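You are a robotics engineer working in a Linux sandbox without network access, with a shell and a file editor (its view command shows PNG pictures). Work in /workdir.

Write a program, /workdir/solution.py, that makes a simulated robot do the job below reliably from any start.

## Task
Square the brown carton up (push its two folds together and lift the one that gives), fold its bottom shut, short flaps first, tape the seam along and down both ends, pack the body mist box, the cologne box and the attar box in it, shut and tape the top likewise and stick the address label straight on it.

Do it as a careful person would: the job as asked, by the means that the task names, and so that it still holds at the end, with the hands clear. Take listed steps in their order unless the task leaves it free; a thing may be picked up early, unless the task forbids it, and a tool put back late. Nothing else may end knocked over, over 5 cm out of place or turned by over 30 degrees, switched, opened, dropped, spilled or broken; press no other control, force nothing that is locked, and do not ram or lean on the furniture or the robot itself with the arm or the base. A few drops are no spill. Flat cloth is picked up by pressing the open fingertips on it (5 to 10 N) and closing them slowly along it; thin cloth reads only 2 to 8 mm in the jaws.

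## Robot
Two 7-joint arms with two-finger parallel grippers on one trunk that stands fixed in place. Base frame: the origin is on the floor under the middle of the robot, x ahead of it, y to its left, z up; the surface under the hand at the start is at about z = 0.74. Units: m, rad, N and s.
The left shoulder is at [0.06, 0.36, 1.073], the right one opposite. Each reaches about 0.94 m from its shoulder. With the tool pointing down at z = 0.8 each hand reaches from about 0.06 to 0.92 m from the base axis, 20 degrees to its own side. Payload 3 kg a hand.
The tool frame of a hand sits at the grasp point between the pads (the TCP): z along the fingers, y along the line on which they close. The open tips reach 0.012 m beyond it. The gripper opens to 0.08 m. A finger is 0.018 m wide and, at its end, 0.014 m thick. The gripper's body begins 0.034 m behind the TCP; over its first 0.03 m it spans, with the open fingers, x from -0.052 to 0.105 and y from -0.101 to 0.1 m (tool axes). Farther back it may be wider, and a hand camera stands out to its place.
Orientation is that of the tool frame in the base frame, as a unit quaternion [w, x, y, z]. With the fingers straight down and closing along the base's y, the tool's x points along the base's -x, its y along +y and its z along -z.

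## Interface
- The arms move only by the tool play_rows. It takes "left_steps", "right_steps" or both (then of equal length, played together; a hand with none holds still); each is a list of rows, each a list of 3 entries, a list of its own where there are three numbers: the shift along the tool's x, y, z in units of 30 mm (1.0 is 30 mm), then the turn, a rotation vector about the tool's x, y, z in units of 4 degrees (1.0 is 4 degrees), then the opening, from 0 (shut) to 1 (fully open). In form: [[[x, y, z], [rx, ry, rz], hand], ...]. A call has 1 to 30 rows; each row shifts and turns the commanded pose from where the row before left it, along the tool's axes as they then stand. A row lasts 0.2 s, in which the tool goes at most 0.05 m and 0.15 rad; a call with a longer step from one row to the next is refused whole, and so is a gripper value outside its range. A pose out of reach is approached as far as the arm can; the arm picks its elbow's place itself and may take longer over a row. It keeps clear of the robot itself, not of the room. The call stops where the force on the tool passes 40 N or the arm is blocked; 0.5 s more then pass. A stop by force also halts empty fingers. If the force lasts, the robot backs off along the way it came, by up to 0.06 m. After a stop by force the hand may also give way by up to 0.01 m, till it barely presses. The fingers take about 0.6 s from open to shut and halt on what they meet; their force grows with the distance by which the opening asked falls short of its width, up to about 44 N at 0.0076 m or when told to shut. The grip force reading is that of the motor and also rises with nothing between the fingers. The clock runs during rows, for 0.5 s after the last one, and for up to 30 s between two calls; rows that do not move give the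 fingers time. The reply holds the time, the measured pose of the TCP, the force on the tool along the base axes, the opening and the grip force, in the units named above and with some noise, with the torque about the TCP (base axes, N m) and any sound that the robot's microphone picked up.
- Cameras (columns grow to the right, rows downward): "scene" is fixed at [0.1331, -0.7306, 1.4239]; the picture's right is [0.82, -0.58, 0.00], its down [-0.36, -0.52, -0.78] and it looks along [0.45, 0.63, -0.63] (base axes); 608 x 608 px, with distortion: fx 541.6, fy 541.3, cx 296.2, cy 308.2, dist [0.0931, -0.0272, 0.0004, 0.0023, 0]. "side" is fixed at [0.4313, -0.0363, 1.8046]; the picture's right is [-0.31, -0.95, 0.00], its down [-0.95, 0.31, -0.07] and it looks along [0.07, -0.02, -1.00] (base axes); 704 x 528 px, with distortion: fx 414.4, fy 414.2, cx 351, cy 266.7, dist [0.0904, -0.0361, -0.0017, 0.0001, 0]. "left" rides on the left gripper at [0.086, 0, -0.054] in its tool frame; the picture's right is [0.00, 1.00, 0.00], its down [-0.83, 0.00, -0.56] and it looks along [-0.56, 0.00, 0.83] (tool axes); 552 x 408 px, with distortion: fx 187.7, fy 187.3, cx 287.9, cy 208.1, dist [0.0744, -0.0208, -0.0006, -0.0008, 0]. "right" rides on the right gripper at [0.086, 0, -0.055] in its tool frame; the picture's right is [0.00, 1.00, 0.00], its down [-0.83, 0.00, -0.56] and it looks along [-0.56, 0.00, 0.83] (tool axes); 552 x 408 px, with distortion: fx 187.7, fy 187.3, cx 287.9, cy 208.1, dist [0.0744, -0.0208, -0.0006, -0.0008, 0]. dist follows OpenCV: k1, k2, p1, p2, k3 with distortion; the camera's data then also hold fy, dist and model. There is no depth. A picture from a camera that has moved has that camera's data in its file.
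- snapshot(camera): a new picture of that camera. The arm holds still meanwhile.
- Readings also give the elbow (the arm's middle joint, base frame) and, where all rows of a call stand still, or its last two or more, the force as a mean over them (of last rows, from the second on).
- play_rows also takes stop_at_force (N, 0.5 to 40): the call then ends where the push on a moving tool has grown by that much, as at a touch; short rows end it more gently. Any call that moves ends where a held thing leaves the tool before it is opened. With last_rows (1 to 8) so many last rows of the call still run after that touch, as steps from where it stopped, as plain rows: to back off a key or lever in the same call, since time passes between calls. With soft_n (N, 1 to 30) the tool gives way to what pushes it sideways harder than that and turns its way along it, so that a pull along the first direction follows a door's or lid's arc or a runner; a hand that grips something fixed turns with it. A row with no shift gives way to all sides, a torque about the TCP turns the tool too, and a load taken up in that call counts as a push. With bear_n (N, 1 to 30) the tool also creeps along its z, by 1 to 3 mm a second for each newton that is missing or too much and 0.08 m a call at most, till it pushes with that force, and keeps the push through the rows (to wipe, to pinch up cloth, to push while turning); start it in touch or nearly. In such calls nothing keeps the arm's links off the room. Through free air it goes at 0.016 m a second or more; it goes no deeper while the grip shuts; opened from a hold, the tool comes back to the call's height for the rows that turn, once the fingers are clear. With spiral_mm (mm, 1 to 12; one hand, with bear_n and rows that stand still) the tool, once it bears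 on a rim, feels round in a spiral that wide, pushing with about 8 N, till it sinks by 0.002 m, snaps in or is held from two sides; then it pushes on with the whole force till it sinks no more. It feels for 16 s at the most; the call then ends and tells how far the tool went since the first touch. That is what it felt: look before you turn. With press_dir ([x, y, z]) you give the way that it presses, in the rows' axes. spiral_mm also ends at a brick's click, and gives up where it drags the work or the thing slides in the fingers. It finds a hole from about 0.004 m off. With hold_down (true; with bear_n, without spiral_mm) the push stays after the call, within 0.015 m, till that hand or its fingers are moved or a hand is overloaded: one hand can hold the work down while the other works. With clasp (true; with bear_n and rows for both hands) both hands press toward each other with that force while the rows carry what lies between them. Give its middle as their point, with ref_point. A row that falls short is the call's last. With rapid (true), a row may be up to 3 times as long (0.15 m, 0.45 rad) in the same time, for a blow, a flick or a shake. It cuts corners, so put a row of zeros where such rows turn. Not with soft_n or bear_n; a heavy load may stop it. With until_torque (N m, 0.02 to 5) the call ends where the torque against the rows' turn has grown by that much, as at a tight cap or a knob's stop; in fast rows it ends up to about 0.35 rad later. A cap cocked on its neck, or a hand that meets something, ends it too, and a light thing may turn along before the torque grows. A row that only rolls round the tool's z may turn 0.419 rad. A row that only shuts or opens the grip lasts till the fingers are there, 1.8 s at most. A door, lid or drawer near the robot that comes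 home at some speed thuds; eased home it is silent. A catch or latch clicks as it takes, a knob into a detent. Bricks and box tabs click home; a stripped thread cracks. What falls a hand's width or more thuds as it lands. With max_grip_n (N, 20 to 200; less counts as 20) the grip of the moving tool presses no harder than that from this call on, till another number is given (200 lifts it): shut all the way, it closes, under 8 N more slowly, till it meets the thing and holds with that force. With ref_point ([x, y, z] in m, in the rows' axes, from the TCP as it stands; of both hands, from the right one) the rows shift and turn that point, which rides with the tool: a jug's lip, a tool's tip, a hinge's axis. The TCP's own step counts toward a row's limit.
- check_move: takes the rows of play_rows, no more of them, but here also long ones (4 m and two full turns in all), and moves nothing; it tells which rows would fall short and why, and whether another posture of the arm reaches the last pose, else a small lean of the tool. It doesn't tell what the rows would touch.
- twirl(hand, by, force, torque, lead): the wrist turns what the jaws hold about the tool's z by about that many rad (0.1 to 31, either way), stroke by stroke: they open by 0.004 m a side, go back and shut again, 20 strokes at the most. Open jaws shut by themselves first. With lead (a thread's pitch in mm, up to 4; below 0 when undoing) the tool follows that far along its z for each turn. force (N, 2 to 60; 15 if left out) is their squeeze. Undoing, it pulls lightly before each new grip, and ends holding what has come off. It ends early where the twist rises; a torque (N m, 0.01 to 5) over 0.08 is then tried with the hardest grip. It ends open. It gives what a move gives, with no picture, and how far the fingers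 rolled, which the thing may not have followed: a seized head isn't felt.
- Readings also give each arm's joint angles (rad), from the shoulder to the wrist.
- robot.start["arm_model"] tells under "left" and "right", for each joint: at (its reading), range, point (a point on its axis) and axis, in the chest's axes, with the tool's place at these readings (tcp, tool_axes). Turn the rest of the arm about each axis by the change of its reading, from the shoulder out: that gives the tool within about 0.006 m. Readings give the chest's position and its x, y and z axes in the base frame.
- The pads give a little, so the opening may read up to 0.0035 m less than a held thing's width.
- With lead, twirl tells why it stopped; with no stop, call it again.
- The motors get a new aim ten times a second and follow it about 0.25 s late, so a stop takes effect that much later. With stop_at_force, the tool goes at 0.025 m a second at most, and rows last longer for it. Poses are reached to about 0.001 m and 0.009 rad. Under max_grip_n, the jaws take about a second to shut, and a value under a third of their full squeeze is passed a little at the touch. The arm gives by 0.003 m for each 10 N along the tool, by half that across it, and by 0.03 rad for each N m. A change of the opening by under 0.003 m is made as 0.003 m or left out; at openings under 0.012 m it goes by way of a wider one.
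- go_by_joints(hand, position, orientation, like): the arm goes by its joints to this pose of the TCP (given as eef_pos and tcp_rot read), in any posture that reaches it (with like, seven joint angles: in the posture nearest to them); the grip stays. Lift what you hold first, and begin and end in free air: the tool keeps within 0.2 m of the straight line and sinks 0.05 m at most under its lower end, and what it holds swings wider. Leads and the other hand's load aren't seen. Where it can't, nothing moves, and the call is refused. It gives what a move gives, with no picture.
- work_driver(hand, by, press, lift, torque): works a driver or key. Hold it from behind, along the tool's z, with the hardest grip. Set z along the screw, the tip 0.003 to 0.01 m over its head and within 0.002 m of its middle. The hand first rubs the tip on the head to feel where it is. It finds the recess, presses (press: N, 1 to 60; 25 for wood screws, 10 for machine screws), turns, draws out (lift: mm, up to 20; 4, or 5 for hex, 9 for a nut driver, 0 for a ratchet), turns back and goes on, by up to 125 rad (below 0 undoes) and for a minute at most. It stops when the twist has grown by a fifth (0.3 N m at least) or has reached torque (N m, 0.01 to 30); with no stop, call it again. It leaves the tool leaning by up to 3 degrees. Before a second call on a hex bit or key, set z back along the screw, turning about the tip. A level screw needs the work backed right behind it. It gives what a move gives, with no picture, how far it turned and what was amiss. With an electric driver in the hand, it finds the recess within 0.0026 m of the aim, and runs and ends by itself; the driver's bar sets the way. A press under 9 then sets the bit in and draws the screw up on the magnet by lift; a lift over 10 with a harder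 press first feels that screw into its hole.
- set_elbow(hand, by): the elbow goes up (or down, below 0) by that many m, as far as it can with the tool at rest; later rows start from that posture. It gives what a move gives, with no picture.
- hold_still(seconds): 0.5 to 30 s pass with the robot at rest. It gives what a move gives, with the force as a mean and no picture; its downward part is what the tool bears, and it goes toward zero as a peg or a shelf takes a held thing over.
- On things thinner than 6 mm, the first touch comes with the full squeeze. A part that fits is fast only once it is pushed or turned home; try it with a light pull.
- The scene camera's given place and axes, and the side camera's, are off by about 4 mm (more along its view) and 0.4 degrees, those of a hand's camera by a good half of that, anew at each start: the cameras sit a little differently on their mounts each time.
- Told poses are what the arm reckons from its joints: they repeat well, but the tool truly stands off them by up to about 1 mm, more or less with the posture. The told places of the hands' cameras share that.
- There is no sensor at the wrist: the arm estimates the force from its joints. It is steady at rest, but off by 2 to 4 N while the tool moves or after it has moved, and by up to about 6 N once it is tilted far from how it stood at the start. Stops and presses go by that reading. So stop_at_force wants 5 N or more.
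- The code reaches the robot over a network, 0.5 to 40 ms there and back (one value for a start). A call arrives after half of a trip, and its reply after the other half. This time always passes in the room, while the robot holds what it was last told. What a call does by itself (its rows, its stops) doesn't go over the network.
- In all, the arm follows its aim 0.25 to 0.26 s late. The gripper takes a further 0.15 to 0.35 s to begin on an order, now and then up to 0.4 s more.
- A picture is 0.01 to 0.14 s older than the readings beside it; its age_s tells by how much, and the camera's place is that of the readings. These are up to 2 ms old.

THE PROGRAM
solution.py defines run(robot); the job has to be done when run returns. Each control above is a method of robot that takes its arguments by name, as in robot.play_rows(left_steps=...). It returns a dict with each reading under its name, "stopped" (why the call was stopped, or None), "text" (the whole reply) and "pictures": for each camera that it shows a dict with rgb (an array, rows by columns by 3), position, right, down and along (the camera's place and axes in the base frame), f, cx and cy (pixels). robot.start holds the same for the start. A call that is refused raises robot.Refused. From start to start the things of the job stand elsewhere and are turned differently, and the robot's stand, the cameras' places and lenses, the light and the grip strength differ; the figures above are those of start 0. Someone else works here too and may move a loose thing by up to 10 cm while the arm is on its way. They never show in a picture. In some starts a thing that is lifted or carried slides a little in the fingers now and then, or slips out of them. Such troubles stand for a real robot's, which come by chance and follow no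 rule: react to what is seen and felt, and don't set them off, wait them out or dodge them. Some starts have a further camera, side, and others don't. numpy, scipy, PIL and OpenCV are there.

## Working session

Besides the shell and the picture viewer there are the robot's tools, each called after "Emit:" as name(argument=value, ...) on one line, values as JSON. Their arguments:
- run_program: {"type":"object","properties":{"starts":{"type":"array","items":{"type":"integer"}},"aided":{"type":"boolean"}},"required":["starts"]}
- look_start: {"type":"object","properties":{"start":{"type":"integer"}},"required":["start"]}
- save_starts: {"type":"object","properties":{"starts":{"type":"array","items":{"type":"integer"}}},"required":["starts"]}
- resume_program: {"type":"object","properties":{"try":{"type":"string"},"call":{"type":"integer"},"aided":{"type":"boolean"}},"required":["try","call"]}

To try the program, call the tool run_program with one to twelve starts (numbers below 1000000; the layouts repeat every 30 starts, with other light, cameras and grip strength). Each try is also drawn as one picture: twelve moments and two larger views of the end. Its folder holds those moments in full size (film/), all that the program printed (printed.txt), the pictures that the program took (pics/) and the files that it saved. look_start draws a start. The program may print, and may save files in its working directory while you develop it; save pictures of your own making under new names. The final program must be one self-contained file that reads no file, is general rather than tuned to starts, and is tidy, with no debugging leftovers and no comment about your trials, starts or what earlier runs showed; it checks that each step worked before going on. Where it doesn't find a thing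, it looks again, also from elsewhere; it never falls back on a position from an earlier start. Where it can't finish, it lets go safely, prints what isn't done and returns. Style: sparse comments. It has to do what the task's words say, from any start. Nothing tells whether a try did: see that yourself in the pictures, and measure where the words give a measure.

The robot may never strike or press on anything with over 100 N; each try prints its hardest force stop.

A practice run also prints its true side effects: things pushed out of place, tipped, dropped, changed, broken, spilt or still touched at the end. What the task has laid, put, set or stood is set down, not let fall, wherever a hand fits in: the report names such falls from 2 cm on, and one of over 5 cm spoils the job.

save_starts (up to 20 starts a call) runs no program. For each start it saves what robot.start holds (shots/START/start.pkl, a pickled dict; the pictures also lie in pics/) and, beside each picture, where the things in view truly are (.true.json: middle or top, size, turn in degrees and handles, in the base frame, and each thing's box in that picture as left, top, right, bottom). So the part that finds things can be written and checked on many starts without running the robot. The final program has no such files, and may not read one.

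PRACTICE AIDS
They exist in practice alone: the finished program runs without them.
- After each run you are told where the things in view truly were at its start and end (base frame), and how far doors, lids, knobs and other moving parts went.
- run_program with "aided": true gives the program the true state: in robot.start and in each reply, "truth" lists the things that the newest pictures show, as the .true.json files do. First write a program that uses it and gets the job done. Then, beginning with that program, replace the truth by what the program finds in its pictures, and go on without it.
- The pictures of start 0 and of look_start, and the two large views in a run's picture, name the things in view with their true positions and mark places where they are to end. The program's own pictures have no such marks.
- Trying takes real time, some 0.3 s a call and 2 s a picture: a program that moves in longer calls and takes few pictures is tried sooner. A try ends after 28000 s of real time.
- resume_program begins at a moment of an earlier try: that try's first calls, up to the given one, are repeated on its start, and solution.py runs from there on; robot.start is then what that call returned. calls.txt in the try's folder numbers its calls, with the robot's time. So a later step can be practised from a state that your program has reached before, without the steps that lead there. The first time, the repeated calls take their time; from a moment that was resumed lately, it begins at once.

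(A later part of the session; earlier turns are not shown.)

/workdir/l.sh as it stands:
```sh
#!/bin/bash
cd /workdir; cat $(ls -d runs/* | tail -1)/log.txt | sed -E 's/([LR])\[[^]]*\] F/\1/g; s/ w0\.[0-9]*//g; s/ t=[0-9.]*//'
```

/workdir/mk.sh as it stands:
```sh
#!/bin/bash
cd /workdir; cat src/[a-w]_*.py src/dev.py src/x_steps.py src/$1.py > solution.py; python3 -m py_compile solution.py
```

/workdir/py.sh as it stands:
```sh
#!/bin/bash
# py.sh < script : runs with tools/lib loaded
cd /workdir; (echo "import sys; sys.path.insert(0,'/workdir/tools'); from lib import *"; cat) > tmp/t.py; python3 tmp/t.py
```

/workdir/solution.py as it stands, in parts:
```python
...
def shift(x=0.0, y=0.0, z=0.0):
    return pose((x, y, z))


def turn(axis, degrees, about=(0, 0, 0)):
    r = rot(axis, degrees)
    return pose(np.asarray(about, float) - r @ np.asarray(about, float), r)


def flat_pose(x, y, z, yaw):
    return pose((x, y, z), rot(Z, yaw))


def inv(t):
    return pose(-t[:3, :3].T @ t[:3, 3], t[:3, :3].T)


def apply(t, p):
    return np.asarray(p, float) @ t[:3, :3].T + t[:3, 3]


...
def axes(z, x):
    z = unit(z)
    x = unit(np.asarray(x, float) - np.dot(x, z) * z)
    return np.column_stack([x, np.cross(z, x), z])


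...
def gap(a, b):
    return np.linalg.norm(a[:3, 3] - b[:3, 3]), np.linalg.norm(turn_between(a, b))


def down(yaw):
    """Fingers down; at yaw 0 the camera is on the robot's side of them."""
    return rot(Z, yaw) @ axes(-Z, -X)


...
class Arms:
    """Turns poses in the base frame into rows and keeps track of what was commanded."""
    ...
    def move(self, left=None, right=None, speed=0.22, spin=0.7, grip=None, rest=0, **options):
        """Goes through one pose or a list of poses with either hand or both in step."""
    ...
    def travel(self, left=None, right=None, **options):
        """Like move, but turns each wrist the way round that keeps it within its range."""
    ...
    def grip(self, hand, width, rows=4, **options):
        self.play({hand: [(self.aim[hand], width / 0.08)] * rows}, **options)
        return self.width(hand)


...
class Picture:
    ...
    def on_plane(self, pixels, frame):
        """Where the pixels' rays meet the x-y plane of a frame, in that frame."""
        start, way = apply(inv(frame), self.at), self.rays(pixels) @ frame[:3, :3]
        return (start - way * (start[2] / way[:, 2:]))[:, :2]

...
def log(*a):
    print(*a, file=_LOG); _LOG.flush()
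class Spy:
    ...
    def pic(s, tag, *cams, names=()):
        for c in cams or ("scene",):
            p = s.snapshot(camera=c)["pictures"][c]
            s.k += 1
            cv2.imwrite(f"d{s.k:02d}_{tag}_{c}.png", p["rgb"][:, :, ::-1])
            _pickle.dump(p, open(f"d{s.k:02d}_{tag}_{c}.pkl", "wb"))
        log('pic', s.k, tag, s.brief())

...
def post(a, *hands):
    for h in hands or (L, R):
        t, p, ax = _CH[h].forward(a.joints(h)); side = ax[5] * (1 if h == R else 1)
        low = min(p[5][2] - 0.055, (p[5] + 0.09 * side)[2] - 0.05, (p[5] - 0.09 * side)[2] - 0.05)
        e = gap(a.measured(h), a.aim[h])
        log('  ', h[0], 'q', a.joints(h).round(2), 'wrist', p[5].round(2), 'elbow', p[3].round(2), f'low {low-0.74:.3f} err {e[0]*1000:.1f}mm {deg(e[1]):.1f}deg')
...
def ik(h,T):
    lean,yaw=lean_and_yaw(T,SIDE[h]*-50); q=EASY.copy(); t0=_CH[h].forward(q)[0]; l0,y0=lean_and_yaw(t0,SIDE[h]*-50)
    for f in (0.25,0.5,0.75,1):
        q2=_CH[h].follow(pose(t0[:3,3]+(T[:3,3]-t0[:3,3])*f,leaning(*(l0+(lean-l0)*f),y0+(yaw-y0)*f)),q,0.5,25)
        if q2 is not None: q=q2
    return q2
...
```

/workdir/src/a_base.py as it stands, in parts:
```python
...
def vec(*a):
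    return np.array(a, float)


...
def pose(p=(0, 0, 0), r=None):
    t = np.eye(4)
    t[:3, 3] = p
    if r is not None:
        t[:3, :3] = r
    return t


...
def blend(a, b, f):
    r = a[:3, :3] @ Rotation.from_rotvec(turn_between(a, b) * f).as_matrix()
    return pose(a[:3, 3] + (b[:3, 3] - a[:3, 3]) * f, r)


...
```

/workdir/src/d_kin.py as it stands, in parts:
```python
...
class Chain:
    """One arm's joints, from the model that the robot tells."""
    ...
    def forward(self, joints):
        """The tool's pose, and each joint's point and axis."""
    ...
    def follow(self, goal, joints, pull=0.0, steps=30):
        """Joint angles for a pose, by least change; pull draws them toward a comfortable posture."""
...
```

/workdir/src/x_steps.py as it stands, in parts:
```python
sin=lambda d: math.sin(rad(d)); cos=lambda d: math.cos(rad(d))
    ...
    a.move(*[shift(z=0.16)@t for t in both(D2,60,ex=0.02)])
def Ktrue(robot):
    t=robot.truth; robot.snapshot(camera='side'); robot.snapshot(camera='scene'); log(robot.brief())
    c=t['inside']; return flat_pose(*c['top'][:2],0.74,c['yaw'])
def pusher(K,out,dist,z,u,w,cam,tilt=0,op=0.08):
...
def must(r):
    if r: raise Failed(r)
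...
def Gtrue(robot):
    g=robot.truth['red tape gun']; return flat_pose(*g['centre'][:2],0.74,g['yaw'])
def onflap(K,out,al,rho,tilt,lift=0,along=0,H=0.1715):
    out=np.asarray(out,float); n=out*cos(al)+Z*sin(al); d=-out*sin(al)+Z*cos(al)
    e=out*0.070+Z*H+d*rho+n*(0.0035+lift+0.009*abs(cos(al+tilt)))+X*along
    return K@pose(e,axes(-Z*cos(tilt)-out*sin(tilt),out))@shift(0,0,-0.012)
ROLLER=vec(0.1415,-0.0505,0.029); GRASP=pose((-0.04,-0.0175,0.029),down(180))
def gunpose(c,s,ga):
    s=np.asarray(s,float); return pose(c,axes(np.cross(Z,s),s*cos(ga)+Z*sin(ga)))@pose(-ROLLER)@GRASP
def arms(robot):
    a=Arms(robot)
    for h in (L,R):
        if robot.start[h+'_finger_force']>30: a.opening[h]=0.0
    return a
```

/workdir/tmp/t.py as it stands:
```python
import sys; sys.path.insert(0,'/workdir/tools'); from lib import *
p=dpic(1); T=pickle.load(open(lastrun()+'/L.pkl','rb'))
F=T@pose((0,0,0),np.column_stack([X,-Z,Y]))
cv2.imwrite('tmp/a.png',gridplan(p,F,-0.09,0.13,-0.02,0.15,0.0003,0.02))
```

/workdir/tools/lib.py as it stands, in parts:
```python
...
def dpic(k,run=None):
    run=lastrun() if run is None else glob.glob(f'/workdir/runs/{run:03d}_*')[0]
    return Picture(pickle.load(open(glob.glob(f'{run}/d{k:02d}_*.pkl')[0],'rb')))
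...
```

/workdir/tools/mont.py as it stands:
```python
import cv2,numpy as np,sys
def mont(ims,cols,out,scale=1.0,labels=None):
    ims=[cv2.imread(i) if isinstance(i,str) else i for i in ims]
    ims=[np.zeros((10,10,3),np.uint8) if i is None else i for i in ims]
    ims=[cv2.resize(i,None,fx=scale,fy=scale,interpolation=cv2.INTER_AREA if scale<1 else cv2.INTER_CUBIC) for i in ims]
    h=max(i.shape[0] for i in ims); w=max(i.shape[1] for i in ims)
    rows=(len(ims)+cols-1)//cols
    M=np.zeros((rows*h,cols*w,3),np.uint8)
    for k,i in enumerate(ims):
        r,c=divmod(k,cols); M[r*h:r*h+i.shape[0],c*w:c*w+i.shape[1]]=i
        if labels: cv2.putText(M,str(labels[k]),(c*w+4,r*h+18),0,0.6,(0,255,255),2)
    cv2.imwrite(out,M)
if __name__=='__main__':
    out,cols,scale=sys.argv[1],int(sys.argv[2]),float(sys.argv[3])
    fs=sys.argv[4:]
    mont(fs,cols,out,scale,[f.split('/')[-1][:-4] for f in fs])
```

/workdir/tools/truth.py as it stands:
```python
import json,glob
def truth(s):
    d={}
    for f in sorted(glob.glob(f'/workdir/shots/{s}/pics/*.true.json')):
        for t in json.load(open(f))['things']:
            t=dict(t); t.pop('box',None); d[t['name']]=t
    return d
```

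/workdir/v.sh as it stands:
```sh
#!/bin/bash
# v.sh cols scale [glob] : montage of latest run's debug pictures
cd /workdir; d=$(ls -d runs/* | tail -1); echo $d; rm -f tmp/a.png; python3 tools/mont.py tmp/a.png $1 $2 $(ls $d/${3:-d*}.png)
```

View /workdir/tmp/a.png

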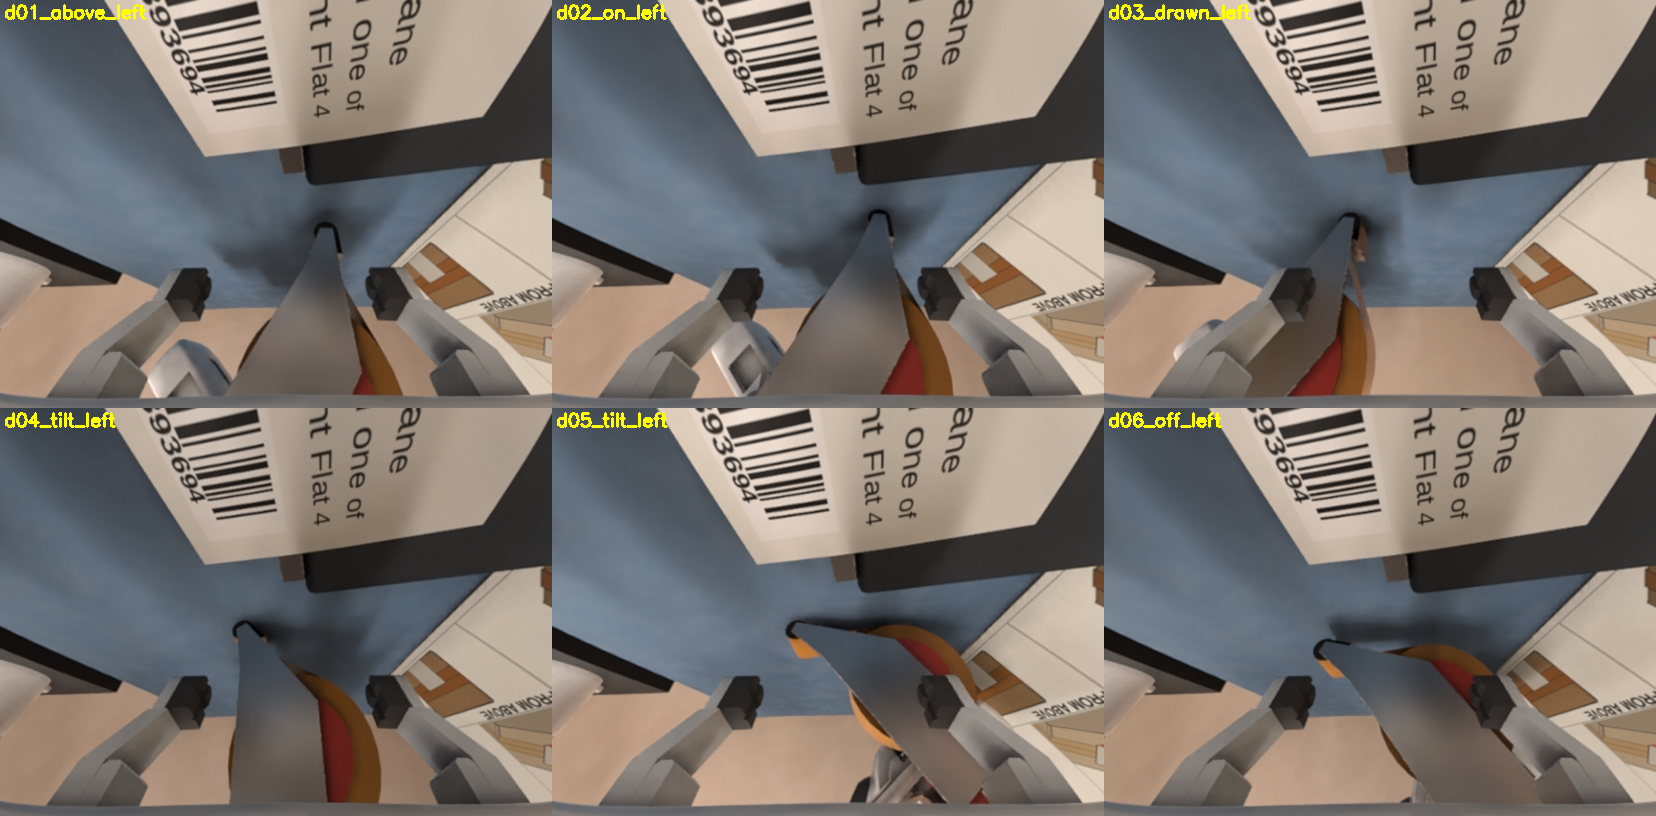

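```bash
cd /workdir
./py.sh <<'E'
st=pickle.load(open('shots/12/start.pkl','rb'))
CH={h:Chain(st['arm_model'][h],vec(0,0,1.073)) for h in (L,R)}
def recs(run):
    f=open(glob.glob(f'runs/{run:03d}_*/rec.pkl')[0],'rb'); out=[]
    try:
        while 1: out.append(pickle.load(f))
    except EOFError: return out
data=[]
for run in (17,18,19,23):
    rs=recs(run)
    for p,c in zip(rs,rs[1:]):
        if c[0]!='play_rows' or c[2]['stopped']: continue
        for h in (L,R):
            rows=c[1].get(h+'_steps')
            q0=np.array(p[2][h+'_joint angles']); q1=np.array(c[2][h+'_joint angles'])
            if rows and np.abs(q1-q0).max()>0.25: data.append((h,q0,q1,rows))
pickle.dump(data,open('tmp/ikdata.pkl','wb'))
for h,q0,q1,rows in data:
    q=q0; T=CH[h].forward(q)[0]
    for r in rows:
        T2=T@pose(np.array(r[0])*0.03,Rotation.from_rotvec(np.radians(np.array(r[1])*4)).as_matrix())
        for f in (0.5,1): q=CH[h].follow(blend(T,T2,f),q)
        T=T2
    print(h[0],len(rows),q0.round(2),q1.round(2),'err',(q1-q).round(2))
E
```

```text
l 20 [ 0.01 -0.35  0.01  2.37  0.    1.12 -0.5 ] [ 0.5  -0.71  0.57  2.84  0.42  0.62  0.04] err [ 0.01 -0.01 -0.01  0.   -0.01  0.01  0.  ]
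r 20 [-0.03 -0.59  0.18  2.6   0.11  1.12  0.07] [ 0.47 -0.07 -0.03  2.23  0.41  1.22 -2.24] err [ 0.01 -0.   -0.    0.   -0.   -0.   -0.  ]
l 12 [ 0.5  -0.71  0.57  2.84  0.42  0.62  0.04] [ 0.44 -0.46  0.67  2.89  0.43  0.32  0.06] err [ 0.    0.01 -0.01 -0.   -0.   -0.    0.  ]
l 24 [ 0.01 -0.35  0.01  2.36  0.    1.13 -0.5 ] [0.16 0.   0.33 1.99 0.   1.16 0.48] err [ 0.01  0.   -0.01 -0.    0.    0.   -0.  ]
r 24 [-0.02 -0.6   0.16  2.56  0.1   1.18  0.08] [0.28 0.28 0.   2.33 2.12 1.95 0.55] err [-0.    0.    0.   -0.   -0.01  0.   -0.  ]
r 18 [0.28 0.28 0.   2.33 2.12 1.95 0.55] [ 0.18 -0.33 -0.08  2.51  1.19  1.22 -0.96] err [-0.02 -0.    0.01  0.    0.01  0.   -0.01]
r 18 [ 0.18 -0.33 -0.08  2.51  1.19  1.22 -0.96] [ 0.19 -0.6  -0.02  2.57 -0.01  1.17 -2.28] err [ 0.03 -0.   -0.02 -0.   -0.01  0.    0.01]
l 6 [0.16 0.   0.33 1.99 0.   1.15 0.48] [ 0.26 -0.17  0.38  2.33  0.07  0.96 -0.07] err [ 0.   -0.   -0.    0.   -0.01 -0.01  0.01]
r 6 [ 0.19 -0.6  -0.02  2.57 -0.01  1.17 -2.28] [ 0.45 -0.73  0.33  2.79  0.24  1.06 -1.89] err [-0.    0.01  0.01 -0.   -0.   -0.01  0.01]
l 5 [ 0.26 -0.17  0.38  2.33  0.07  0.96 -0.07] [ 0.26  0.01  0.39  2.44 -0.01  0.7  -0.01] err [ 0. -0. -0. -0.  0.  0.  0.]
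r 5 [ 0.45 -0.73  0.33  2.79  0.24  1.06 -1.89] [ 0.44 -0.51  0.4   2.92  0.3   0.7  -1.91] err [-0.   -0.    0.   -0.    0.01  0.   -0.01]
r 20 [-0.03 -0.58  0.18  2.6   0.11  1.12  0.07] [ 0.41  0.03 -0.05  2.16  0.56  1.38 -2.36] err [ 0. -0. -0.  0. -0. -0. -0.]
l 8 [ 0.34 -0.01  0.59  2.52  0.01  0.62  0.26] [ 0.36 -0.23  0.55  2.42  0.16  0.93  0.14] err [ 0.    0.01 -0.   -0.   -0.    0.    0.  ]
l 6 [ 0.36 -0.23  0.55  2.42  0.16  0.93  0.14] [ 0.54 -0.48  0.64  3.    0.4   0.08  0.12] err [ 0.01 -0.   -0.01  0.   -0.   -0.   -0.  ]
l 8 [-0.35 -0.17  1.35  2.81  0.09 -0.12  0.28] [ 0.35 -0.38  0.68  2.78  0.3   0.18  0.1 ] err [ 0.01 -0.   -0.01  0.01 -0.01 -0.01  0.01]
r 12 [ 0.47 -0.05  0.05  2.32  0.65  1.23 -2.3 ] [ 0.07 -0.34 -0.44  2.55 -0.18  0.91 -3.34] err [ 0.02  0.   -0.02 -0.01 -0.01  0.    0.  ]
numpy/linalg/_linalg.py:2431: RuntimeWarning: invalid value encountered in det
  r = _umath_linalg.det(a, signature=signature)
Traceback (most recent call last):
  File "/workdir/tmp/t.py", line 23, in <module>
    for f in (0.5,1): q=CH[h].follow(blend(T,T2,f),q)
                        ~~~~~~~~~~~~^^^^^^^^^^^^^^^^^
  File "<string>", line 280, in follow
  File "<string>", line 77, in turn_between
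  File "scipy/spatial/transform/_rotation.pyx", line 1159, in scipy.spatial.transform._rotation.Rotation.from_matrix
numpy.linalg.LinAlgError: SVD did not converge
```

```bash
cd /workdir
cat > tools/dry.py <<'E'
# kinematic dry run: exec'd after lib
from scipy.spatial import cKDTree
import truth as _truth
def _grid(xs,ys,zs): return np.array(np.meshgrid(xs,ys,zs)).reshape(3,-1).T
def _sph(p,r): p=np.atleast_2d(p); return np.column_stack([p,np.full(len(p),r)])
_HAND={'body':np.vstack([_sph(_grid([-.01,.01],np.linspace(-.09,.09,19),[-.044]),.01),_sph(_grid([-.004,.004],np.linspace(-.081,.081,11),[-.06,-.075,-.09]),.02)]),
 'rear':_sph(_grid([-.03,-.046],[-.016,0,.016],[-.051,-.063,-.076]),.006),
 'cam':np.vstack([_sph((.096,0,-.068),.02),_sph(np.linspace((.033,0,-.093),(.083,0,-.074),7),.005)]),
 'neck':np.vstack([_sph(np.linspace((0,0,-.14),(0,0,-.215),5),.047),_sph([(-.042,.042,-.128),(-.042,-.042,-.128)],.026)])}
_GUN=np.vstack([_sph(np.linspace((-.14,-.0175,.029),(-.03,-.0175,.029),8),.015),
  _sph(np.array([(.0365+.045*math.cos(t),.0075+.045*math.sin(t),z) for t in np.linspace(0,6.28,20) for z in (.01,.029,.048)]),.01),
  _sph(np.array([(x,-.0505,z) for x in (.1415,.12,.1,.08,.06,.04,0.02) for z in (.01,.029,.048)]),.01),_sph([(.13,-.026,z) for z in (.002,.029,.056)],.002)])
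def box_dist(S,F,half):
    q=np.abs(apply(inv(F),S[:,:3]))-half
    return (np.linalg.norm(np.maximum(q,0),axis=1)+np.minimum(q.max(1),0)-S[:,3]).min()
class Dry:
    class Refused(Exception): pass
    def __init__(s,n,state=None,verbose=True):
        st=pickle.load(open(f'/workdir/shots/{n}/start.pkl','rb')); s.st=st; s.verbose=verbose
        s.ch={h:Chain(st['arm_model'][h],vec(*st['chest position'])) for h in (L,R)}
        state=state or st
        s.q={h:np.array(state[h+'_joint angles']) for h in (L,R)}; s.w={h:state[h+'_grip_width'] for h in (L,R)}
        s.T={h:pose(state[h+'_eef_pos'],Rotation.from_quat(np.roll(state[h+'_tcp_rot'],-1)).as_matrix()) for h in (L,R)}
        s.things=_truth.truth(n); s.things.update({t['name']:t for t in state.get('truth',[])})
        s.boxes={}; s.gun=None; s.n=0; s.clock=0; s.worst={}; s.tag=''
        for k in ('label feeder','red tape gun'):
            t=s.things[k]; s.boxes[k.split()[-1]]=(flat_pose(*t['centre'],t['yaw']),np.array(t['size'])/2)
        t=s.things['carton leaflet']; F=flat_pose(*t['centre'],t['yaw'])
        s.boxes['leaflet']=(F@turn(X,-36),vec(.21,.003,.164)); s.boxes['pole']=(shift(-0.02,0,1.3),vec(.03,.03,.6)); s.boxes['table']=(shift(.7,0,.64),vec(.8,1,.1))
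        s.start=dict(st); s.start.update(state); s.start.update(s.reply())
        for h in (L,R): s.start[h+'_finger_force']=state[h+'_finger_force']
    def parts(s,h):
        t,p,ax=s.ch[h].forward(s.q[h]); T=s.T[h]; mv=lambda S,T=T: np.column_stack([apply(T,S[:,:3]),S[:,3]])
        out={k:mv(v) for k,v in _HAND.items()}; y=s.w[h]/2+.007
        out['finger']=mv(_sph(_grid([-.002,.002],[-y,y],[.005,-.005,-.015,-.025]),.007))
        e=p[4]+ax[4]*np.dot(p[3]-p[4],ax[4])
        out['wrist']=np.vstack([_sph([p[5],p[5]+.06*ax[5],p[5]-.06*ax[5]],.055)])
        out['fore']=np.vstack([_sph(np.linspace(e,p[5],8),.06),_sph([p[3]+.05*ax[3],p[3]-.05*ax[3]],.065)])
        out['base']=np.vstack([_sph(np.linspace(p[1],p[2],6),.065),_sph([p[1]+.06*ax[1],p[1]-.06*ax[1]],.065),_sph(np.linspace(p[1],p[1]-.33*Z,7),.07)])
        if h==R and s.gun is not None: out['GUN']=mv(_GUN,T@s.gun)
        return out
    def check(s,w,moving):
        P={h:s.parts(h) for h in (L,R)}
        def note(k,d):
            if d<w.get(k,9): w[k]=d
        for h in moving:
            m=np.minimum(s.q[h]-s.ch[h].low,s.ch[h].high-s.q[h]); note(f'{h[0]}.q{m.argmin()+1}',m.min()/5)
            for k,S in P[h].items():
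                if k=='base': continue
                for b,(F,half) in s.boxes.items():
                    if not(k=='finger' and b.startswith('carton')): note(f'{h[0]}.{k}-{b}',box_dist(S,F,half))
                for k2,S2 in list(P[L if h==R else R].items())+([('own',P[h]['base'])] if k!='fore' else []):
                    d=np.linalg.norm(S[:,None,:3]-S2[None,:,:3],axis=2)-S[:,3:]-S2[:,3]; note(f'{h[0]}.{k}-{k2}',d.min())
    def reply(s,stopped=None):
        r={'clock':round(s.clock,1),'stopped':stopped,'text':'','pictures':{},'truth':list(s.things.values())}
        for h in (L,R):
            r.update({h+'_eef_pos':s.T[h][:3,3].round(5).tolist(),h+'_tcp_rot':np.roll(Rotation.from_matrix(s.T[h][:3,:3]).as_quat(),1).tolist(),h+'_wrist_force':[0,0,0],h+'_wrist_torque':[0,0,0],h+'_grip_width':s.w[h],h+'_finger_force':0,h+'_joint angles':s.q[h].tolist()})
        return r
    def report(s,w,extra=''):
        s.n+=1; bad={k:d for k,d in w.items() if d<0.025}
        for k,d in bad.items(): s.worst[(s.tag,k)]=min(d,s.worst.get((s.tag,k),9))
        if s.verbose and (bad or extra): print(f'#{s.n}',s.tag,extra,*[f'{k}={d*5:.2f}' if '.q' in k else f'{k}={d*1000:.0f}' for k,d in sorted(bad.items(),key=lambda e:e[1])[:6]])
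    def play_rows(s,**kw):
        hs=[h for h in (L,R) if h+'_steps' in kw]; w={}; extra=''; n=len(kw[hs[0]+'_steps']); acc=0
        for i in range(n):
            for h in hs:
                r=kw[h+'_steps'][i]; T=s.T[h]@pose(np.array(r[0])*0.03,Rotation.from_rotvec(np.radians(np.array(r[1])*4)).as_matrix()); s.w[h]=r[2]*0.08
                g=gap(T,s.T[h]); acc+=g[0]+g[1]*0.2
                if g[0]>0.05 or g[1]>0.15: extra+=' TOO LONG'
                q=s.ch[h].follow(T,s.q[h],steps=60); s.T[h]=T
                if q is None: w[h[0]+'.REACH']=-1
                else: s.q[h]=q
            if acc>0.015 or i==n-1: s.check(w,hs); acc=0
        s.clock+=0.2*n+0.5; s.report(w,extra); return s.reply()
    def go_by_joints(s,hand,position,orientation,like):
        s.T[hand]=pose(position,Rotation.from_quat(np.roll(orientation,-1)).as_matrix()); s.q[hand]=s.ch[hand].follow(s.T[hand],like); s.n+=1; return s.reply()
    def hold_still(s,seconds): s.clock+=seconds; s.n+=1; return s.reply()
    def snapshot(s,camera): s.n+=1; return {'pictures':{camera:s.st['pictures'][camera]},'truth':list(s.things.values())}
def recs(run):
    f=open(glob.glob(f'/workdir/runs/{run:03d}_*/rec.pkl')[0],'rb'); out=[]
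    try:
        while 1: out.append(pickle.load(f))
    except EOFError: return out
def state_at(run,call):
    d=glob.glob(f'/workdir/runs/{run:03d}_*')[0]; t=float(open(d+'/calls.txt').read().split('\n')[call-1].split()[1])
    rs=[r[2] for r in recs(run) if r[2]['clock']<=t+0.11]; st=dict(rs[-1]); th={}
    for r in rs: th.update({t['name']:t for t in r.get('truth',[])})
    st['truth']=list(th.values()); return int(d.split('start')[-1])%30,st
E
cat > dry.sh <<'E'
#!/bin/bash
# dry.sh run call
cd /workdir; ./py.sh <<F
import os; exec(open('tools/dry.py').read()); os.makedirs('tmp/dry',exist_ok=True); code=open('solution.py').read(); os.chdir('tmp/dry')
exec(code); d=Dry(*state_at($1,$2)); DRY=d; run(d); print('time',d.clock)
F
E
chmod +x dry.sh
python3 - <<'E'
s=open('src/x_steps.py').read()
s=s.replace("down(180))\n","down(0))\nDRY=None\n").replace("def Ktrue(robot):\n    t=robot.truth;","def Ktrue(robot):\n    t=robot.truth;")
s=s.replace("c=t['inside']; return flat_pose(*c['top'][:2],0.74,c['yaw'])","c=t['inside']; K=flat_pose(*c['top'][:2],0.74,c['yaw'])\n    if DRY: DRY.boxes['carton']=(K@shift(z=0.0875),vec(.1035,.0735,.0875))\n    return K")
s+='''def onedge(K,out,al,tilt,back=0,H=0.1715):
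    out=np.asarray(out,float); n=out*cos(al)+Z*sin(al); d=-out*sin(al)+Z*cos(al)
    e=out*0.070+Z*H+d*0.0705+n*0.0035+back*(out*cos(15)+Z*sin(15))
    return K@pose(e,axes(-Z*cos(tilt)-out*sin(tilt),out))@shift(0,0,-0.012)
'''
open('src/x_steps.py','w').write(s)
E
cat > src/x1.py <<'E'
def run(robot):
    robot=Spy(robot); a=arms(robot); K=Ktrue(robot); post(a)
    hold=lambda w: K@pose((0,-0.035,0.1835+w),axes(-Z,-Y))
    must(a.travel(hold(0.1))); must(a.move(hold(0.02),speed=0.1)); must(a.move(hold(-0.008),speed=0.04,rest=2))
    must(a.travel(None,shift(z=0.04)@onedge(K,Y,0,50,0.02))); must(a.move(None,onedge(K,Y,0,50,0.015))); post(a)
    for al in (0,30,45,56): must(a.move(None,onedge(K,Y,al,50),speed=0.03,rest=2))
    robot.pic('A','scene','right')
    must(a.move([hold(0.02),shift(0,0,0.1)@hold(0.0)@shift(0.03)],speed=0.1,rest=2))
    for al,t in ((72,42),(86,35)): must(a.move(None,onflap(K,Y,al,0.0705-(al-56)*0.0008,t),speed=0.04,rest=2))
    must(a.move([shift(z=0.06)@onflap(K,-Y,0,0.05,25,0.02),onflap(K,-Y,0,0.05,25,0.015)])); post(a)
    for al in (0,30,60,75,88): must(a.move(onflap(K,-Y,al,0.05-al/75*0.008,25),speed=0.04,rest=2))
    for d in (0,-0.002,-0.004,-0.006): must(a.move(onflap(K,-Y,90,0.04,25,d),onflap(K,Y,90,0.045,35,d),speed=0.04,rest=2))
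    robot.pic('long'); post(a)
    a.last=robot.hold_still(seconds=5)
    must(a.move(onflap(K,-Y,90,0.04,25,0.08),onflap(K,Y,90,0.042,35,0.08),speed=0.08,rest=2)); G=Gtrue(robot)
    gr=lambda z: shift(z=z)@G@GRASP
    must(a.travel(None,gr(0.25),grip={R:0.06})); K=Ktrue(robot); robot.pic('rest','scene','right')
    must(a.move(None,gr(0.04),speed=0.1)); a.move(None,gr(0.0),speed=0.02,rest=2)
    a.grip(R,0,max_grip_n=200); a.move(None,gr(0.02),speed=0.03,rest=3); a.move(None,gr(0.25),speed=0.1,rest=3); robot.pic('up','right')
    a.last=robot.hold_still(seconds=0.5); log(_time.time()-_T0)
E
./mk.sh x1; ./dry.sh 17 41
```

```text
#9   r.rear-neck=24
#10   r.rear-neck=11 r.finger-rear=22
#11   r.rear-neck=7 r.finger-rear=19 r.body-rear=23 r.finger-body=24
#14   l.rear-rear=11 l.neck-rear=23 l.rear-body=23
#16   r.wrist-neck=10
#17   l.q4=0.10
#35   r.finger-gun=-1
#36   r.finger-gun=-33 r.body-gun=5 r.rear-gun=16 r.finger-table=17 r.cam-gun=19
#37   r.finger-gun=-31 r.body-gun=5 r.rear-gun=16 r.finger-table=17 r.cam-gun=19
#38   r.finger-gun=-26 r.body-gun=20
#39   r.finger-gun=-2
time 61.2
```

Emit:
resume_program(try="017_start12", call=41, aided=true)

```text
start 12: the program ran to its end; ended at 161 s after 41 calls; force stops 0; side effects: wk gun is still touched; picture: runs/024_start12/film.png
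truly, at the start (base frame, m): brown carton middle [0.358, -0.123, 0.742], turned -92.0 degrees; body mist box middle [0.31, 0.092, 0.758], turned -124.0 degrees; brown carton inside top [0.313, -0.121, 0.813], turned -92.0 degrees; cologne box middle [0.472, 0.125, 0.758], turned -6.0 degrees; attar box middle [0.6, 0.212, 0.758], turned 97.0 degrees; address label middle [0.556, -0.081, 0.815], turned -84.0 degrees; carton leaflet middle [0.803, -0.255, 0.873], turned -89.0 degrees; brown carton back top flap middle [0.438, -0.266, 0.751], turned to 0.0 degrees (shut 90.0, open 0.0); red tape gun middle [0.492, -0.5, 0.769], turned -6.0 degrees; label feeder middle [0.599, -0.076, 0.777], turned -84.0 degrees; brown carton back wall middle [0.352, -0.262, 0.751], turned to 178.0 degrees (shut 90.0, open 0.0); brown carton front top flap middle [0.444, -0.126, 0.742], turned to 0.0 degrees (shut 90.0, open 0.0); brown carton left top flap middle [0.441, -0.096, 0.748], turned to 0.0 degrees (shut 90.0, open 0.0); brown carton left wall middle [0.359, -0.092, 0.748], turned to 2.0 degrees (shut 90.0, open 0.0); brown carton back bottom flap middle [0.266, -0.259, 0.751], turned to 0.0 degrees (shut 90.0, open 0.0)
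truly, at the end (base frame, m): brown carton middle [0.327, 0.006, 0.861], turned -128.0 degrees; body mist box middle [0.76, 0.1, 0.758], turned -90.0 degrees; brown carton inside top [0.384, -0.038, 0.906], turned -128.0 degrees; cologne box middle [0.76, 0.199, 0.758], turned 90.0 degrees; attar box middle [0.76, 0.3, 0.758], turned 90.0 degrees; address label middle [0.556, -0.081, 0.815], turned -84.0 degrees; red tape gun middle [0.492, -0.498, 1.019], turned -2.0 degrees; brown carton front bottom flap middle [0.328, 0.005, 0.948], turned to 1.3 degrees (shut 90.0, open 0.0); brown carton back bottom flap middle [0.416, -0.07, 0.935], turned to 49.9 degrees (shut 90.0, open 0.0); brown carton left bottom flap middle [0.422, 0.013, 0.911], turned to 84.8 degrees (shut 90.0, open 0.0); brown carton right bottom flap middle [0.343, -0.094, 0.909], turned to 88.5 degrees (shut 90.0, open 0.0); brown carton right wall middle [0.32, -0.121, 0.861], turned to 87.5 degrees (shut 90.0, open 0.0); brown carton left wall middle [0.444, 0.04, 0.861], turned to 87.5 degrees (shut 90.0, open 0.0); brown carton back wall middle [0.437, -0.086, 0.861], turned to 92.5 degrees (shut 90.0, open 0.0); brown carton front top flap middle [0.327, 0.005, 0.775], turned to 1.0 degrees (shut 90.0, open 0.0); brown carton right top flap middle [0.32, -0.121, 0.779], turned to -0.0 degrees (shut 90.0, open 0.0)
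truly, parts that move: brown carton back top flap turns from 90 (shut) to 0 (open) degrees: 0 at the start, -0.2 to 17.2 on the way, 6.2 at the end; brown carton back wall turns from 90 (shut) to 0 (open) degrees: 178 at the start, 90.6 to 178 on the way, 92.5 at the end; brown carton front top flap turns from 90 (shut) to 0 (open) degrees: 0 at the start, 0 to 4.7 on the way, 1 at the end; brown carton left top flap turns from 90 (shut) to 0 (open) degrees: 0 at the start, 0 to 0 on the way, 0 at the end; brown carton left wall turns from 90 (shut) to 0 (open) degrees: 2 at the start, 2 to 89.4 on the way, 87.5 at the end; brown carton back bottom flap turns from 90 (shut) to 0 (open) degrees: 0 at the start, 0 to 89 on the way, 49.9 at the end; brown carton right bottom flap turns from 90 (shut) to 0 (open) degrees: 81.6 at the start, 81.6 to 95 on the way, 88.5 at the end; brown carton left bottom flap turns from 90 (shut) to 0 (open) degrees: 78.1 at the start, 78.1 to 95.5 on the way, 84.8 at the end
```

```bash
cd /workdir; ./l.sh && ./v.sh 3 0.8
```

```text
   l q [ 0.01 -0.35  0.01  2.37  0.    1.12 -0.5 ] wrist [0.41 0.35 1.31] elbow [0.03 0.36 1.4 ] low 0.511 err 0.0mm 0.0deg
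   r q [-0.03 -0.59  0.18  2.6   0.11  1.12  0.07] wrist [ 0.33 -0.31  1.29] elbow [-0.05 -0.34  1.38] low 0.492 err 0.0mm 0.0deg
#3 L[-1.8,-0.5,1.0] 
#4 L[-0.7,0.4,1.0] 
#5 L[-0.4,0.1,2.3] | lb=95 rb=95
#6 R[-0.5,1.6,1.2] 
#7 R[1.4,1.0,0.7] 
   l q [0.34 0.01 0.59 2.51 0.   0.62 0.26] wrist [0.29 0.06 1.12] elbow [0.11 0.29 1.39] low 0.330 err 2.7mm 0.4deg
   r q [ 0.38  0.14 -0.04  2.16  0.71  1.45 -2.46] wrist [ 0.5  -0.2   1.18] elbow [ 0.18 -0.32  1.37] low 0.347 err 0.5mm 0.3deg
#8 R[1.9,1.4,0.6] | bb=1 lb=96 carton=[0.312,0.014,0.861]y-128t90
#9 R[4.1,-1.9,5.1] | bb=24 lb=95 carton=[0.307,0.017,0.861]y-128t90 ft=5
#10 R[2.9,0.5,6.6] | bb=40
#11 R[2.3,1.1,8.1] | bb=54
pic 2 A 
#14 L[-1.7,-0.7,0.5] | lb=87 rb=88 bt=-0 ft=4
#15 R[-2.1,1.7,7.4] | bb=70 lb=88 rb=89 carton=[0.313,0.012,0.861]y-128t90 bt=6 ft=1
#16 R[-2.2,2.1,5.1] | bb=88 lb=90 rb=90 carton=[0.32,0.007,0.869]y-128t93
#17 L[-0.7,0.7,0.9] | bb=87
   l q [ 0.51 -0.47  0.62  2.93  0.38  0.22  0.11] wrist [0.16 0.14 1.13] elbow [-0.04  0.36  1.39] low 0.330 err 2.0mm 0.3deg
   r q [ 0.5   0.07  0.07  2.39  0.67  1.03 -2.37] wrist [ 0.41 -0.14  1.14] elbow [ 0.15 -0.31  1.38] low 0.313 err 1.0mm 0.3deg
#18 L[-1.4,1.0,0.1] 
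#19 L[-3.7,3.8,2.2] | bb=89 fb=7 carton=[0.323,0.006,0.873]y-128t95
#20 L[-2.9,2.4,1.6] | bb=61 fb=2 lb=94 rb=95 carton=[0.34,-0.006,0.887]y-128t102 rw=88
#21 L[-2.1,2.0,3.2] | bb=62 rb=94 carton=[0.345,-0.009,0.883]y-128t101 bt=10
#22 L[-1.7,2.4,3.8] | bb=60 fb=4 lb=90 rb=90 carton=[0.348,-0.012,0.875]y-128t97
#23 L[-0.4,1.5,3.9] R[-1.9,0.5,4.9] | bb=61 fb=3 rb=91 carton=[0.35,-0.013,0.874]y-128t96 bt=12
#24 L[-1.8,0.6,4.3] R[-1.0,1.0,5.2] | lb=91 carton=[0.35,-0.013,0.872]y-128t96 bt=14
#25 L[-1.4,0.6,4.3] R[-2.2,1.0,5.7] | bb=62 rb=92 carton=[0.351,-0.014,0.87]y-128t95 bt=17
#26 L[-0.4,0.5,6.7] R[-3.6,3.4,7.4] | bb=63 fb=4 lb=92 carton=[0.352,-0.014,0.869]y-128t95
pic 3 long 
   l q [-0.18 -0.14  1.13  2.77 -0.08  0.    0.39] wrist [0.23 0.12 1.08] elbow [0.06 0.28 1.39] low 0.274 err 3.4mm 0.5deg
   r q [ 0.5   0.08  0.07  2.39  0.67  1.01 -2.37] wrist [ 0.41 -0.14  1.13] elbow [ 0.15 -0.3   1.38] low 0.307 err 1.9mm 0.8deg
#28 L[-0.5,0.4,6.5] R[-3.5,3.3,7.3] 
#29 L[-0.9,0.3,0.4] R[0.5,0.8,0.3] | bb=50 fb=1 lb=85 rb=88 carton=[0.327,0.006,0.861]y-128t90 bt=6
#30 R[-1.0,-0.1,0.2] 

pic 5 rest 
#35 R[0.0,0.1,1.3] 
#36 R[0.2,-0.6,0.2] 
#37 R[-1.1,0.7,0.5] 
#38 R[-0.3,-0.3,-4.4] | gun=[0.493,-0.498,0.789]y-2t0
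#39 R[-0.2,-0.6,-5.4] | gun=[0.492,-0.498,1.019]y-2t0
pic 6 up 
#41 L[-1.1,0.6,-0.4] R[-0.2,-0.6,-5.5] 
70.5491771697998
runs/024_start12
```

View /workdir/tmp/a.png

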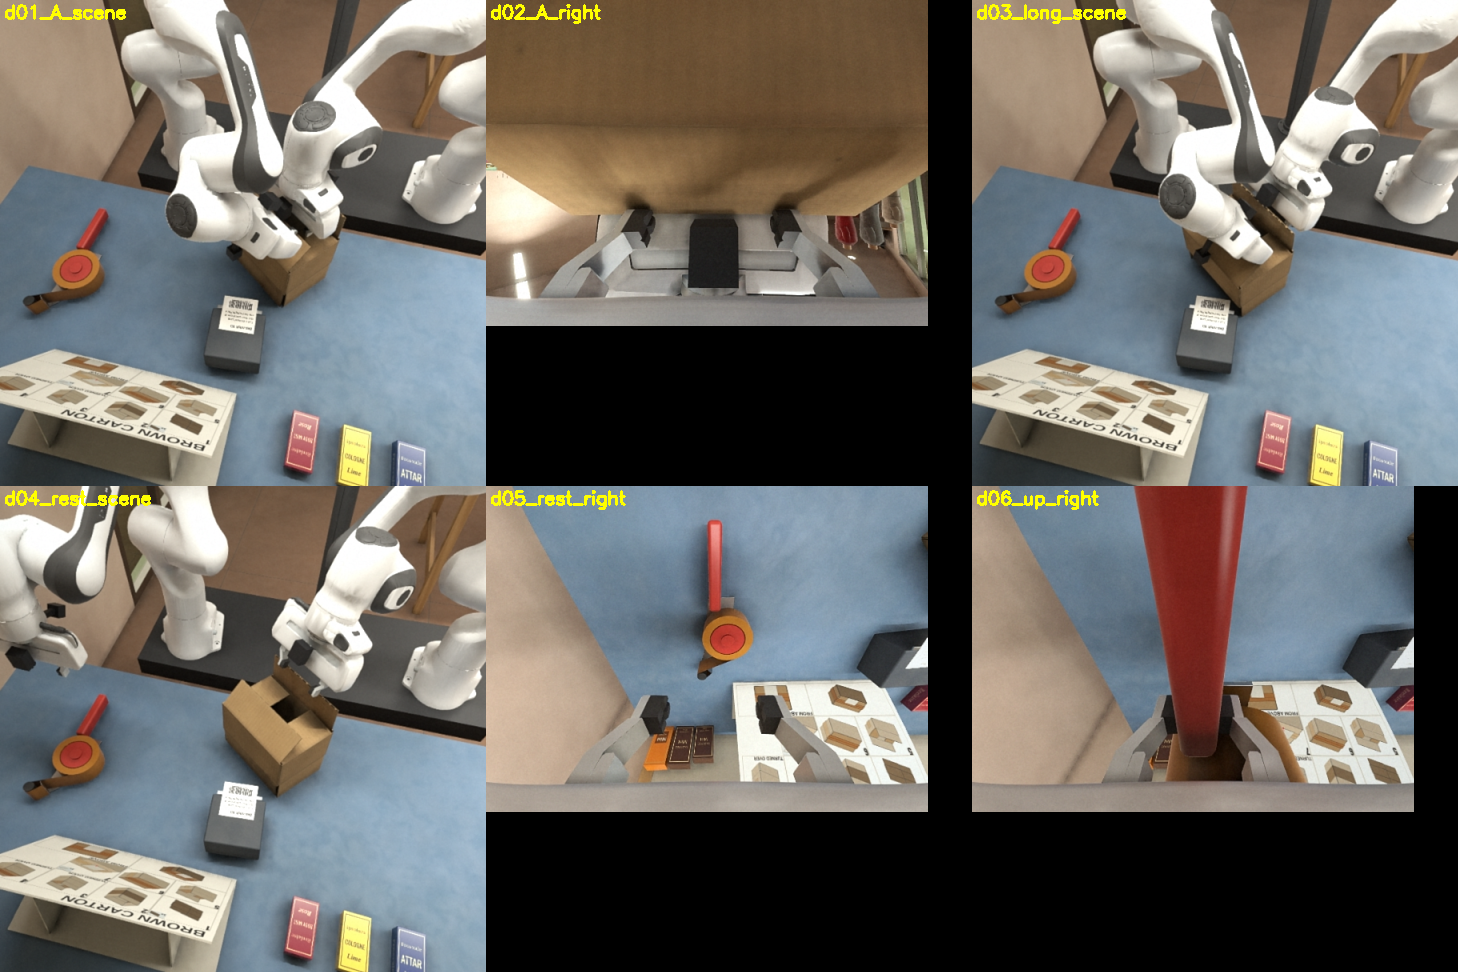

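```bash
cd /workdir
cat > src/x1.py <<'E'
def run(robot):
    robot=Spy(robot); a=arms(robot); K=Ktrue(robot); post(a)
    if DRY: DRY.gun=inv(GRASP); del DRY.boxes['gun']
    K=K@turn(Z,0.0)
    must(a.move([shift(z=0.04)@a.aim[L],shift(z=0.04)@onedge(K,-Y,0,40,0.02),onedge(K,-Y,0,40,0.012)])); post(a,L)
    for al in (0,30,45,60,75,88): must(a.move(onedge(K,-Y,al,40-al*0.2),speed=0.03,rest=2))
    a.last=robot.hold_still(seconds=3)
    must(a.move([onedge(K,-Y,al,25) for al in (70,55,40)],speed=0.06,rest=2))
    hold=lambda w,u=0.04: K@pose((u,0,0.175+0.012+w),axes(-Z,X))
    must(a.move(shift(z=0.04)@a.aim[L])); K=Ktrue(robot)
    must(a.travel(hold(0.08),grip={L:0.04})); must(a.move(hold(0.01),speed=0.05,rest=2))
    for w in (0.003,0,-0.003,-0.005): must(a.move(hold(w),speed=0.03,rest=2))
    g=lambda u,w,ga: gunpose(apply(K,(u,0,0.175+w)),K[:3,0],ga)
    must(a.travel(None,g(-0.2,0.1,-60)@shift(z=-0.25))); must(a.move(None,g(-0.16,0.02,-60))); must(a.move(None,g(-0.13,-0.05,-55),speed=0.1,rest=2)); post(a)
    robot.pic('pre','scene','left')
E
./mk.sh x1; ./dry.sh 24 82;  cat tmp/dry/log.txt | grep ' q '
```

```text
#3   l.q4=0.06
#4   l.q4=0.09
#16   l.REACH=-1000 l.q7=0.00
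#17   l.REACH=-1000 l.q7=0.00
#18   l.REACH=-1000 l.q7=0.00
#19   l.REACH=-1000 l.q7=0.00
#20   l.REACH=-1000 l.q7=0.00
#21   r.REACH=-1000
#22   r.REACH=-1000 r.fore-neck=-1
#23   r.GUN-carton=17 r.fore-neck=17
time 34.60000000000001
   l q [ 0.35 -0.37  0.64  2.72  0.26  0.31  0.12] wrist [0.22 0.1  1.16] elbow [-0.01  0.33  1.39] low 0.367 err 0.0mm 0.0deg
   r q [-0.28 -0.31 -0.09  2.55 -0.04  0.9  -0.32] wrist [ 0.37 -0.48  1.23] elbow [ 0.04 -0.36  1.4 ] low 0.430 err 0.0mm 0.0deg
   l q [ 0.42 -0.41  0.73  2.97  0.39 -0.15  0.12] wrist [0.16 0.15 1.1 ] elbow [-0.03  0.34  1.39] low 0.300 err 0.0mm 0.0deg
   l q [-0.22  0.22  1.19  2.28 -0.29  0.8   2.08] wrist [0.33 0.01 1.16] elbow [0.17 0.31 1.37] low 0.369 err 0.0mm 0.0deg
   r q [0.32 1.09 0.36 1.03 1.09 1.77 1.68] wrist [ 0.66 -0.02  1.04] elbow [ 0.35 -0.23  1.15] low 0.169 err 0.0mm 0.0deg
```

```bash
cd /workdir && ./py.sh <<'E'
exec(open('tools/dry.py').read())
import os; os.chdir('tmp/dry'); exec(open('/workdir/solution.py').read())
p=dpic(1,15)
print('pole',p.on_plane([(242/0.8,120/0.8)],shift(z=0.74)), 'bases',p.on_plane([(437/0.8,195/0.8),(186/0.8,150/0.8)],shift(z=0.74)))
p=dpic(4,24); print(p.on_plane([(321/0.8,(613-486)/0.8)],shift(z=0.74)))
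def sim(Px,psi,H,g1=-55,g2=-145):
    d=Dry(12,verbose=False); d.gun=inv(GRASP); d.boxes={k:d.boxes[k] for k in ('pole','table')}
    K=flat_pose(Px,0,0.74,psi); d.boxes['carton']=(K@shift(z=H/2),vec(.09,.0735,H/2-0.02))
    g=lambda u,w,ga: gunpose(apply(K,(u,0,H+w)),K[:3,0],ga)
    hold=lambda w,u,c,t=0: K@pose((u,0,H+w),axes(-Z*cos(t)-c*sin(t),c))@shift(z=-0.012)
    for h,T in ((R,g(0,0.01,-100)),(L,hold(0,0.04,X))):
        q=ik(h,T)
        if q is None: return 'noik '+h
        d.q[h]=q; d.T[h]=T
    d.start.update(d.reply()); a=Arms(d); a.move(None,g(-0.14,-0.05,g1)); d.worst={}
    d.tag='1'; a.move(None,[g(-0.112,-0.05,g1),g(-0.112,0.01,g1),g(-0.06,0.01,g1)])
    T=pose((0.5,0.45,1.1),down(-90)); d.q[L]=ik(L,T); d.T[L]=a.aim[L]=T
    d.tag='m'; a.move(None,[g(0,0.01,-100),g(0.08,0.01,g2)])
    T=hold(0,-0.02,-X); d.q[L]=ik(L,T); d.T[L]=a.aim[L]=T
    if d.q[L] is None: return 'noik l2'
    d.tag='2'; a.move(T,[g(0.112,0.01,g2),g(0.112,-0.06,g2),g(0.13,-0.06,-115)])
    return ' '.join(f'{t}:{k}={v*5:.2f}' if '.q' in k else f'{t}:{k}={v*1000:.0f}' for (t,k),v in d.worst.items() if 'GUN-carton' not in k)
for Px in (0.37,0.5,0.66):
    for psi in (90,110,130,150,170,190):
        print(Px,psi,sim(Px,psi,0.175),'||',sim(Px,psi,0.108))
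E
```

```text
pole [[-0.1359 -0.2625]] bases [[ 0.027   0.344 ]
 [ 0.0391 -0.3942]]
[[-0.168  -0.0109]]
0.37 90 noik l2 || noik l2
0.37 110 noik right || noik right
0.37 130 noik right || noik right
0.37 150 m:r.q5=0.09 m:r.REACH=-1000 2:r.REACH=-1000 2:l.wrist-body=-6 2:l.wrist-GUN=21 2:r.q5=0.09 2:r.body-wrist=-6 2:r.neck-pole=9 2:r.GUN-wrist=21 || m:r.q5=0.03 m:r.REACH=-1000 2:r.REACH=-1000 2:l.wrist-body=-1 2:l.wrist-GUN=19 2:r.q5=0.00 2:r.body-wrist=-1 2:r.neck-pole=9 2:r.GUN-wrist=19
0.37 170 m:r.q4=0.03 m:r.REACH=-1000 2:r.REACH=-1000 2:l.wrist-body=12 2:l.wrist-GUN=19 2:r.q4=0.03 2:r.body-wrist=12 2:r.cam-pole=13 2:r.GUN-wrist=19 || m:r.q4=0.01 m:r.REACH=-1000 2:r.REACH=-1000 2:l.wrist-body=21 2:l.wrist-GUN=20 2:r.q4=0.01 2:r.body-wrist=21 2:r.cam-pole=13 2:r.GUN-wrist=20
0.37 190 m:r.q4=0.08 m:r.REACH=-1000 2:r.REACH=-1000 2:r.q4=0.08 || m:r.q4=0.00 m:r.REACH=-1000 2:r.REACH=-1000 2:r.q4=0.00
0.5 90 noik l2 || noik l2
0.5 110 noik right || noik l2
0.5 130 noik right || noik right
0.5 150 m:r.q5=0.03 m:r.REACH=-1000 2:r.REACH=-1000 2:l.wrist-body=-8 2:l.wrist-GUN=24 2:l.fore-body=23 2:r.q5=0.03 2:r.body-wrist=-8 2:r.body-fore=23 2:r.GUN-wrist=24 || m:r.q5=0.01 m:r.REACH=-1000 2:r.REACH=-1000 2:l.wrist-body=-7 2:l.wrist-GUN=21 2:r.q5=0.01 2:r.body-wrist=-7 2:r.GUN-wrist=21
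0.5 170 2:l.wrist-body=6 2:l.wrist-GUN=19 2:r.q4=0.10 2:r.body-wrist=6 2:r.GUN-wrist=19 || 2:l.wrist-body=10 2:l.wrist-GUN=19 2:r.q4=0.11 2:r.body-wrist=10 2:r.GUN-wrist=19
0.5 190 m:r.q4=0.12 2:l.wrist-GUN=24 2:r.q4=0.03 2:r.GUN-wrist=24 || 2:r.q4=0.06
0.66 90 noik l2 || noik l2
0.66 110 noik l2 || noik l2
0.66 130 m:r.q5=0.01 m:r.REACH=-1000 2:r.REACH=-1000 2:l.wrist-body=3 2:l.fore-body=-2 2:l.fore-cam=17 2:l.fore-GUN=22 2:r.q5=0.01 2:r.body-wrist=3 2:r.body-fore=-2 2:r.cam-fore=17 2:r.GUN-fore=22 || noik right
0.66 150 m:r.q5=0.07 2:r.REACH=-1000 2:l.wrist-body=-6 2:l.fore-body=14 2:l.fore-GUN=17 2:r.q5=0.02 2:r.body-wrist=-6 2:r.body-fore=14 2:r.GUN-fore=17 || m:r.q5=0.06 2:r.REACH=-1000 2:l.wrist-body=-7 2:l.fore-body=15 2:r.q5=0.01 2:r.body-wrist=-7 2:r.body-fore=15
0.66 170 1:r.REACH=-1000 2:l.wrist-body=-2 2:l.wrist-GUN=19 2:r.body-wrist=-2 2:r.GUN-wrist=19 || 1:r.REACH=-1000 2:l.wrist-body=-1 2:l.wrist-GUN=19 2:r.body-wrist=-1 2:r.GUN-wrist=19
0.66 190 1:r.REACH=-1000 m:r.REACH=-1000 2:l.wrist-body=21 2:l.wrist-GUN=20 2:r.body-wrist=21 2:r.GUN-wrist=20 || 1:r.REACH=-1000 m:r.REACH=-1000 2:l.wrist-body=23 2:l.wrist-GUN=21 2:r.body-wrist=23 2:r.GUN-wrist=21
```

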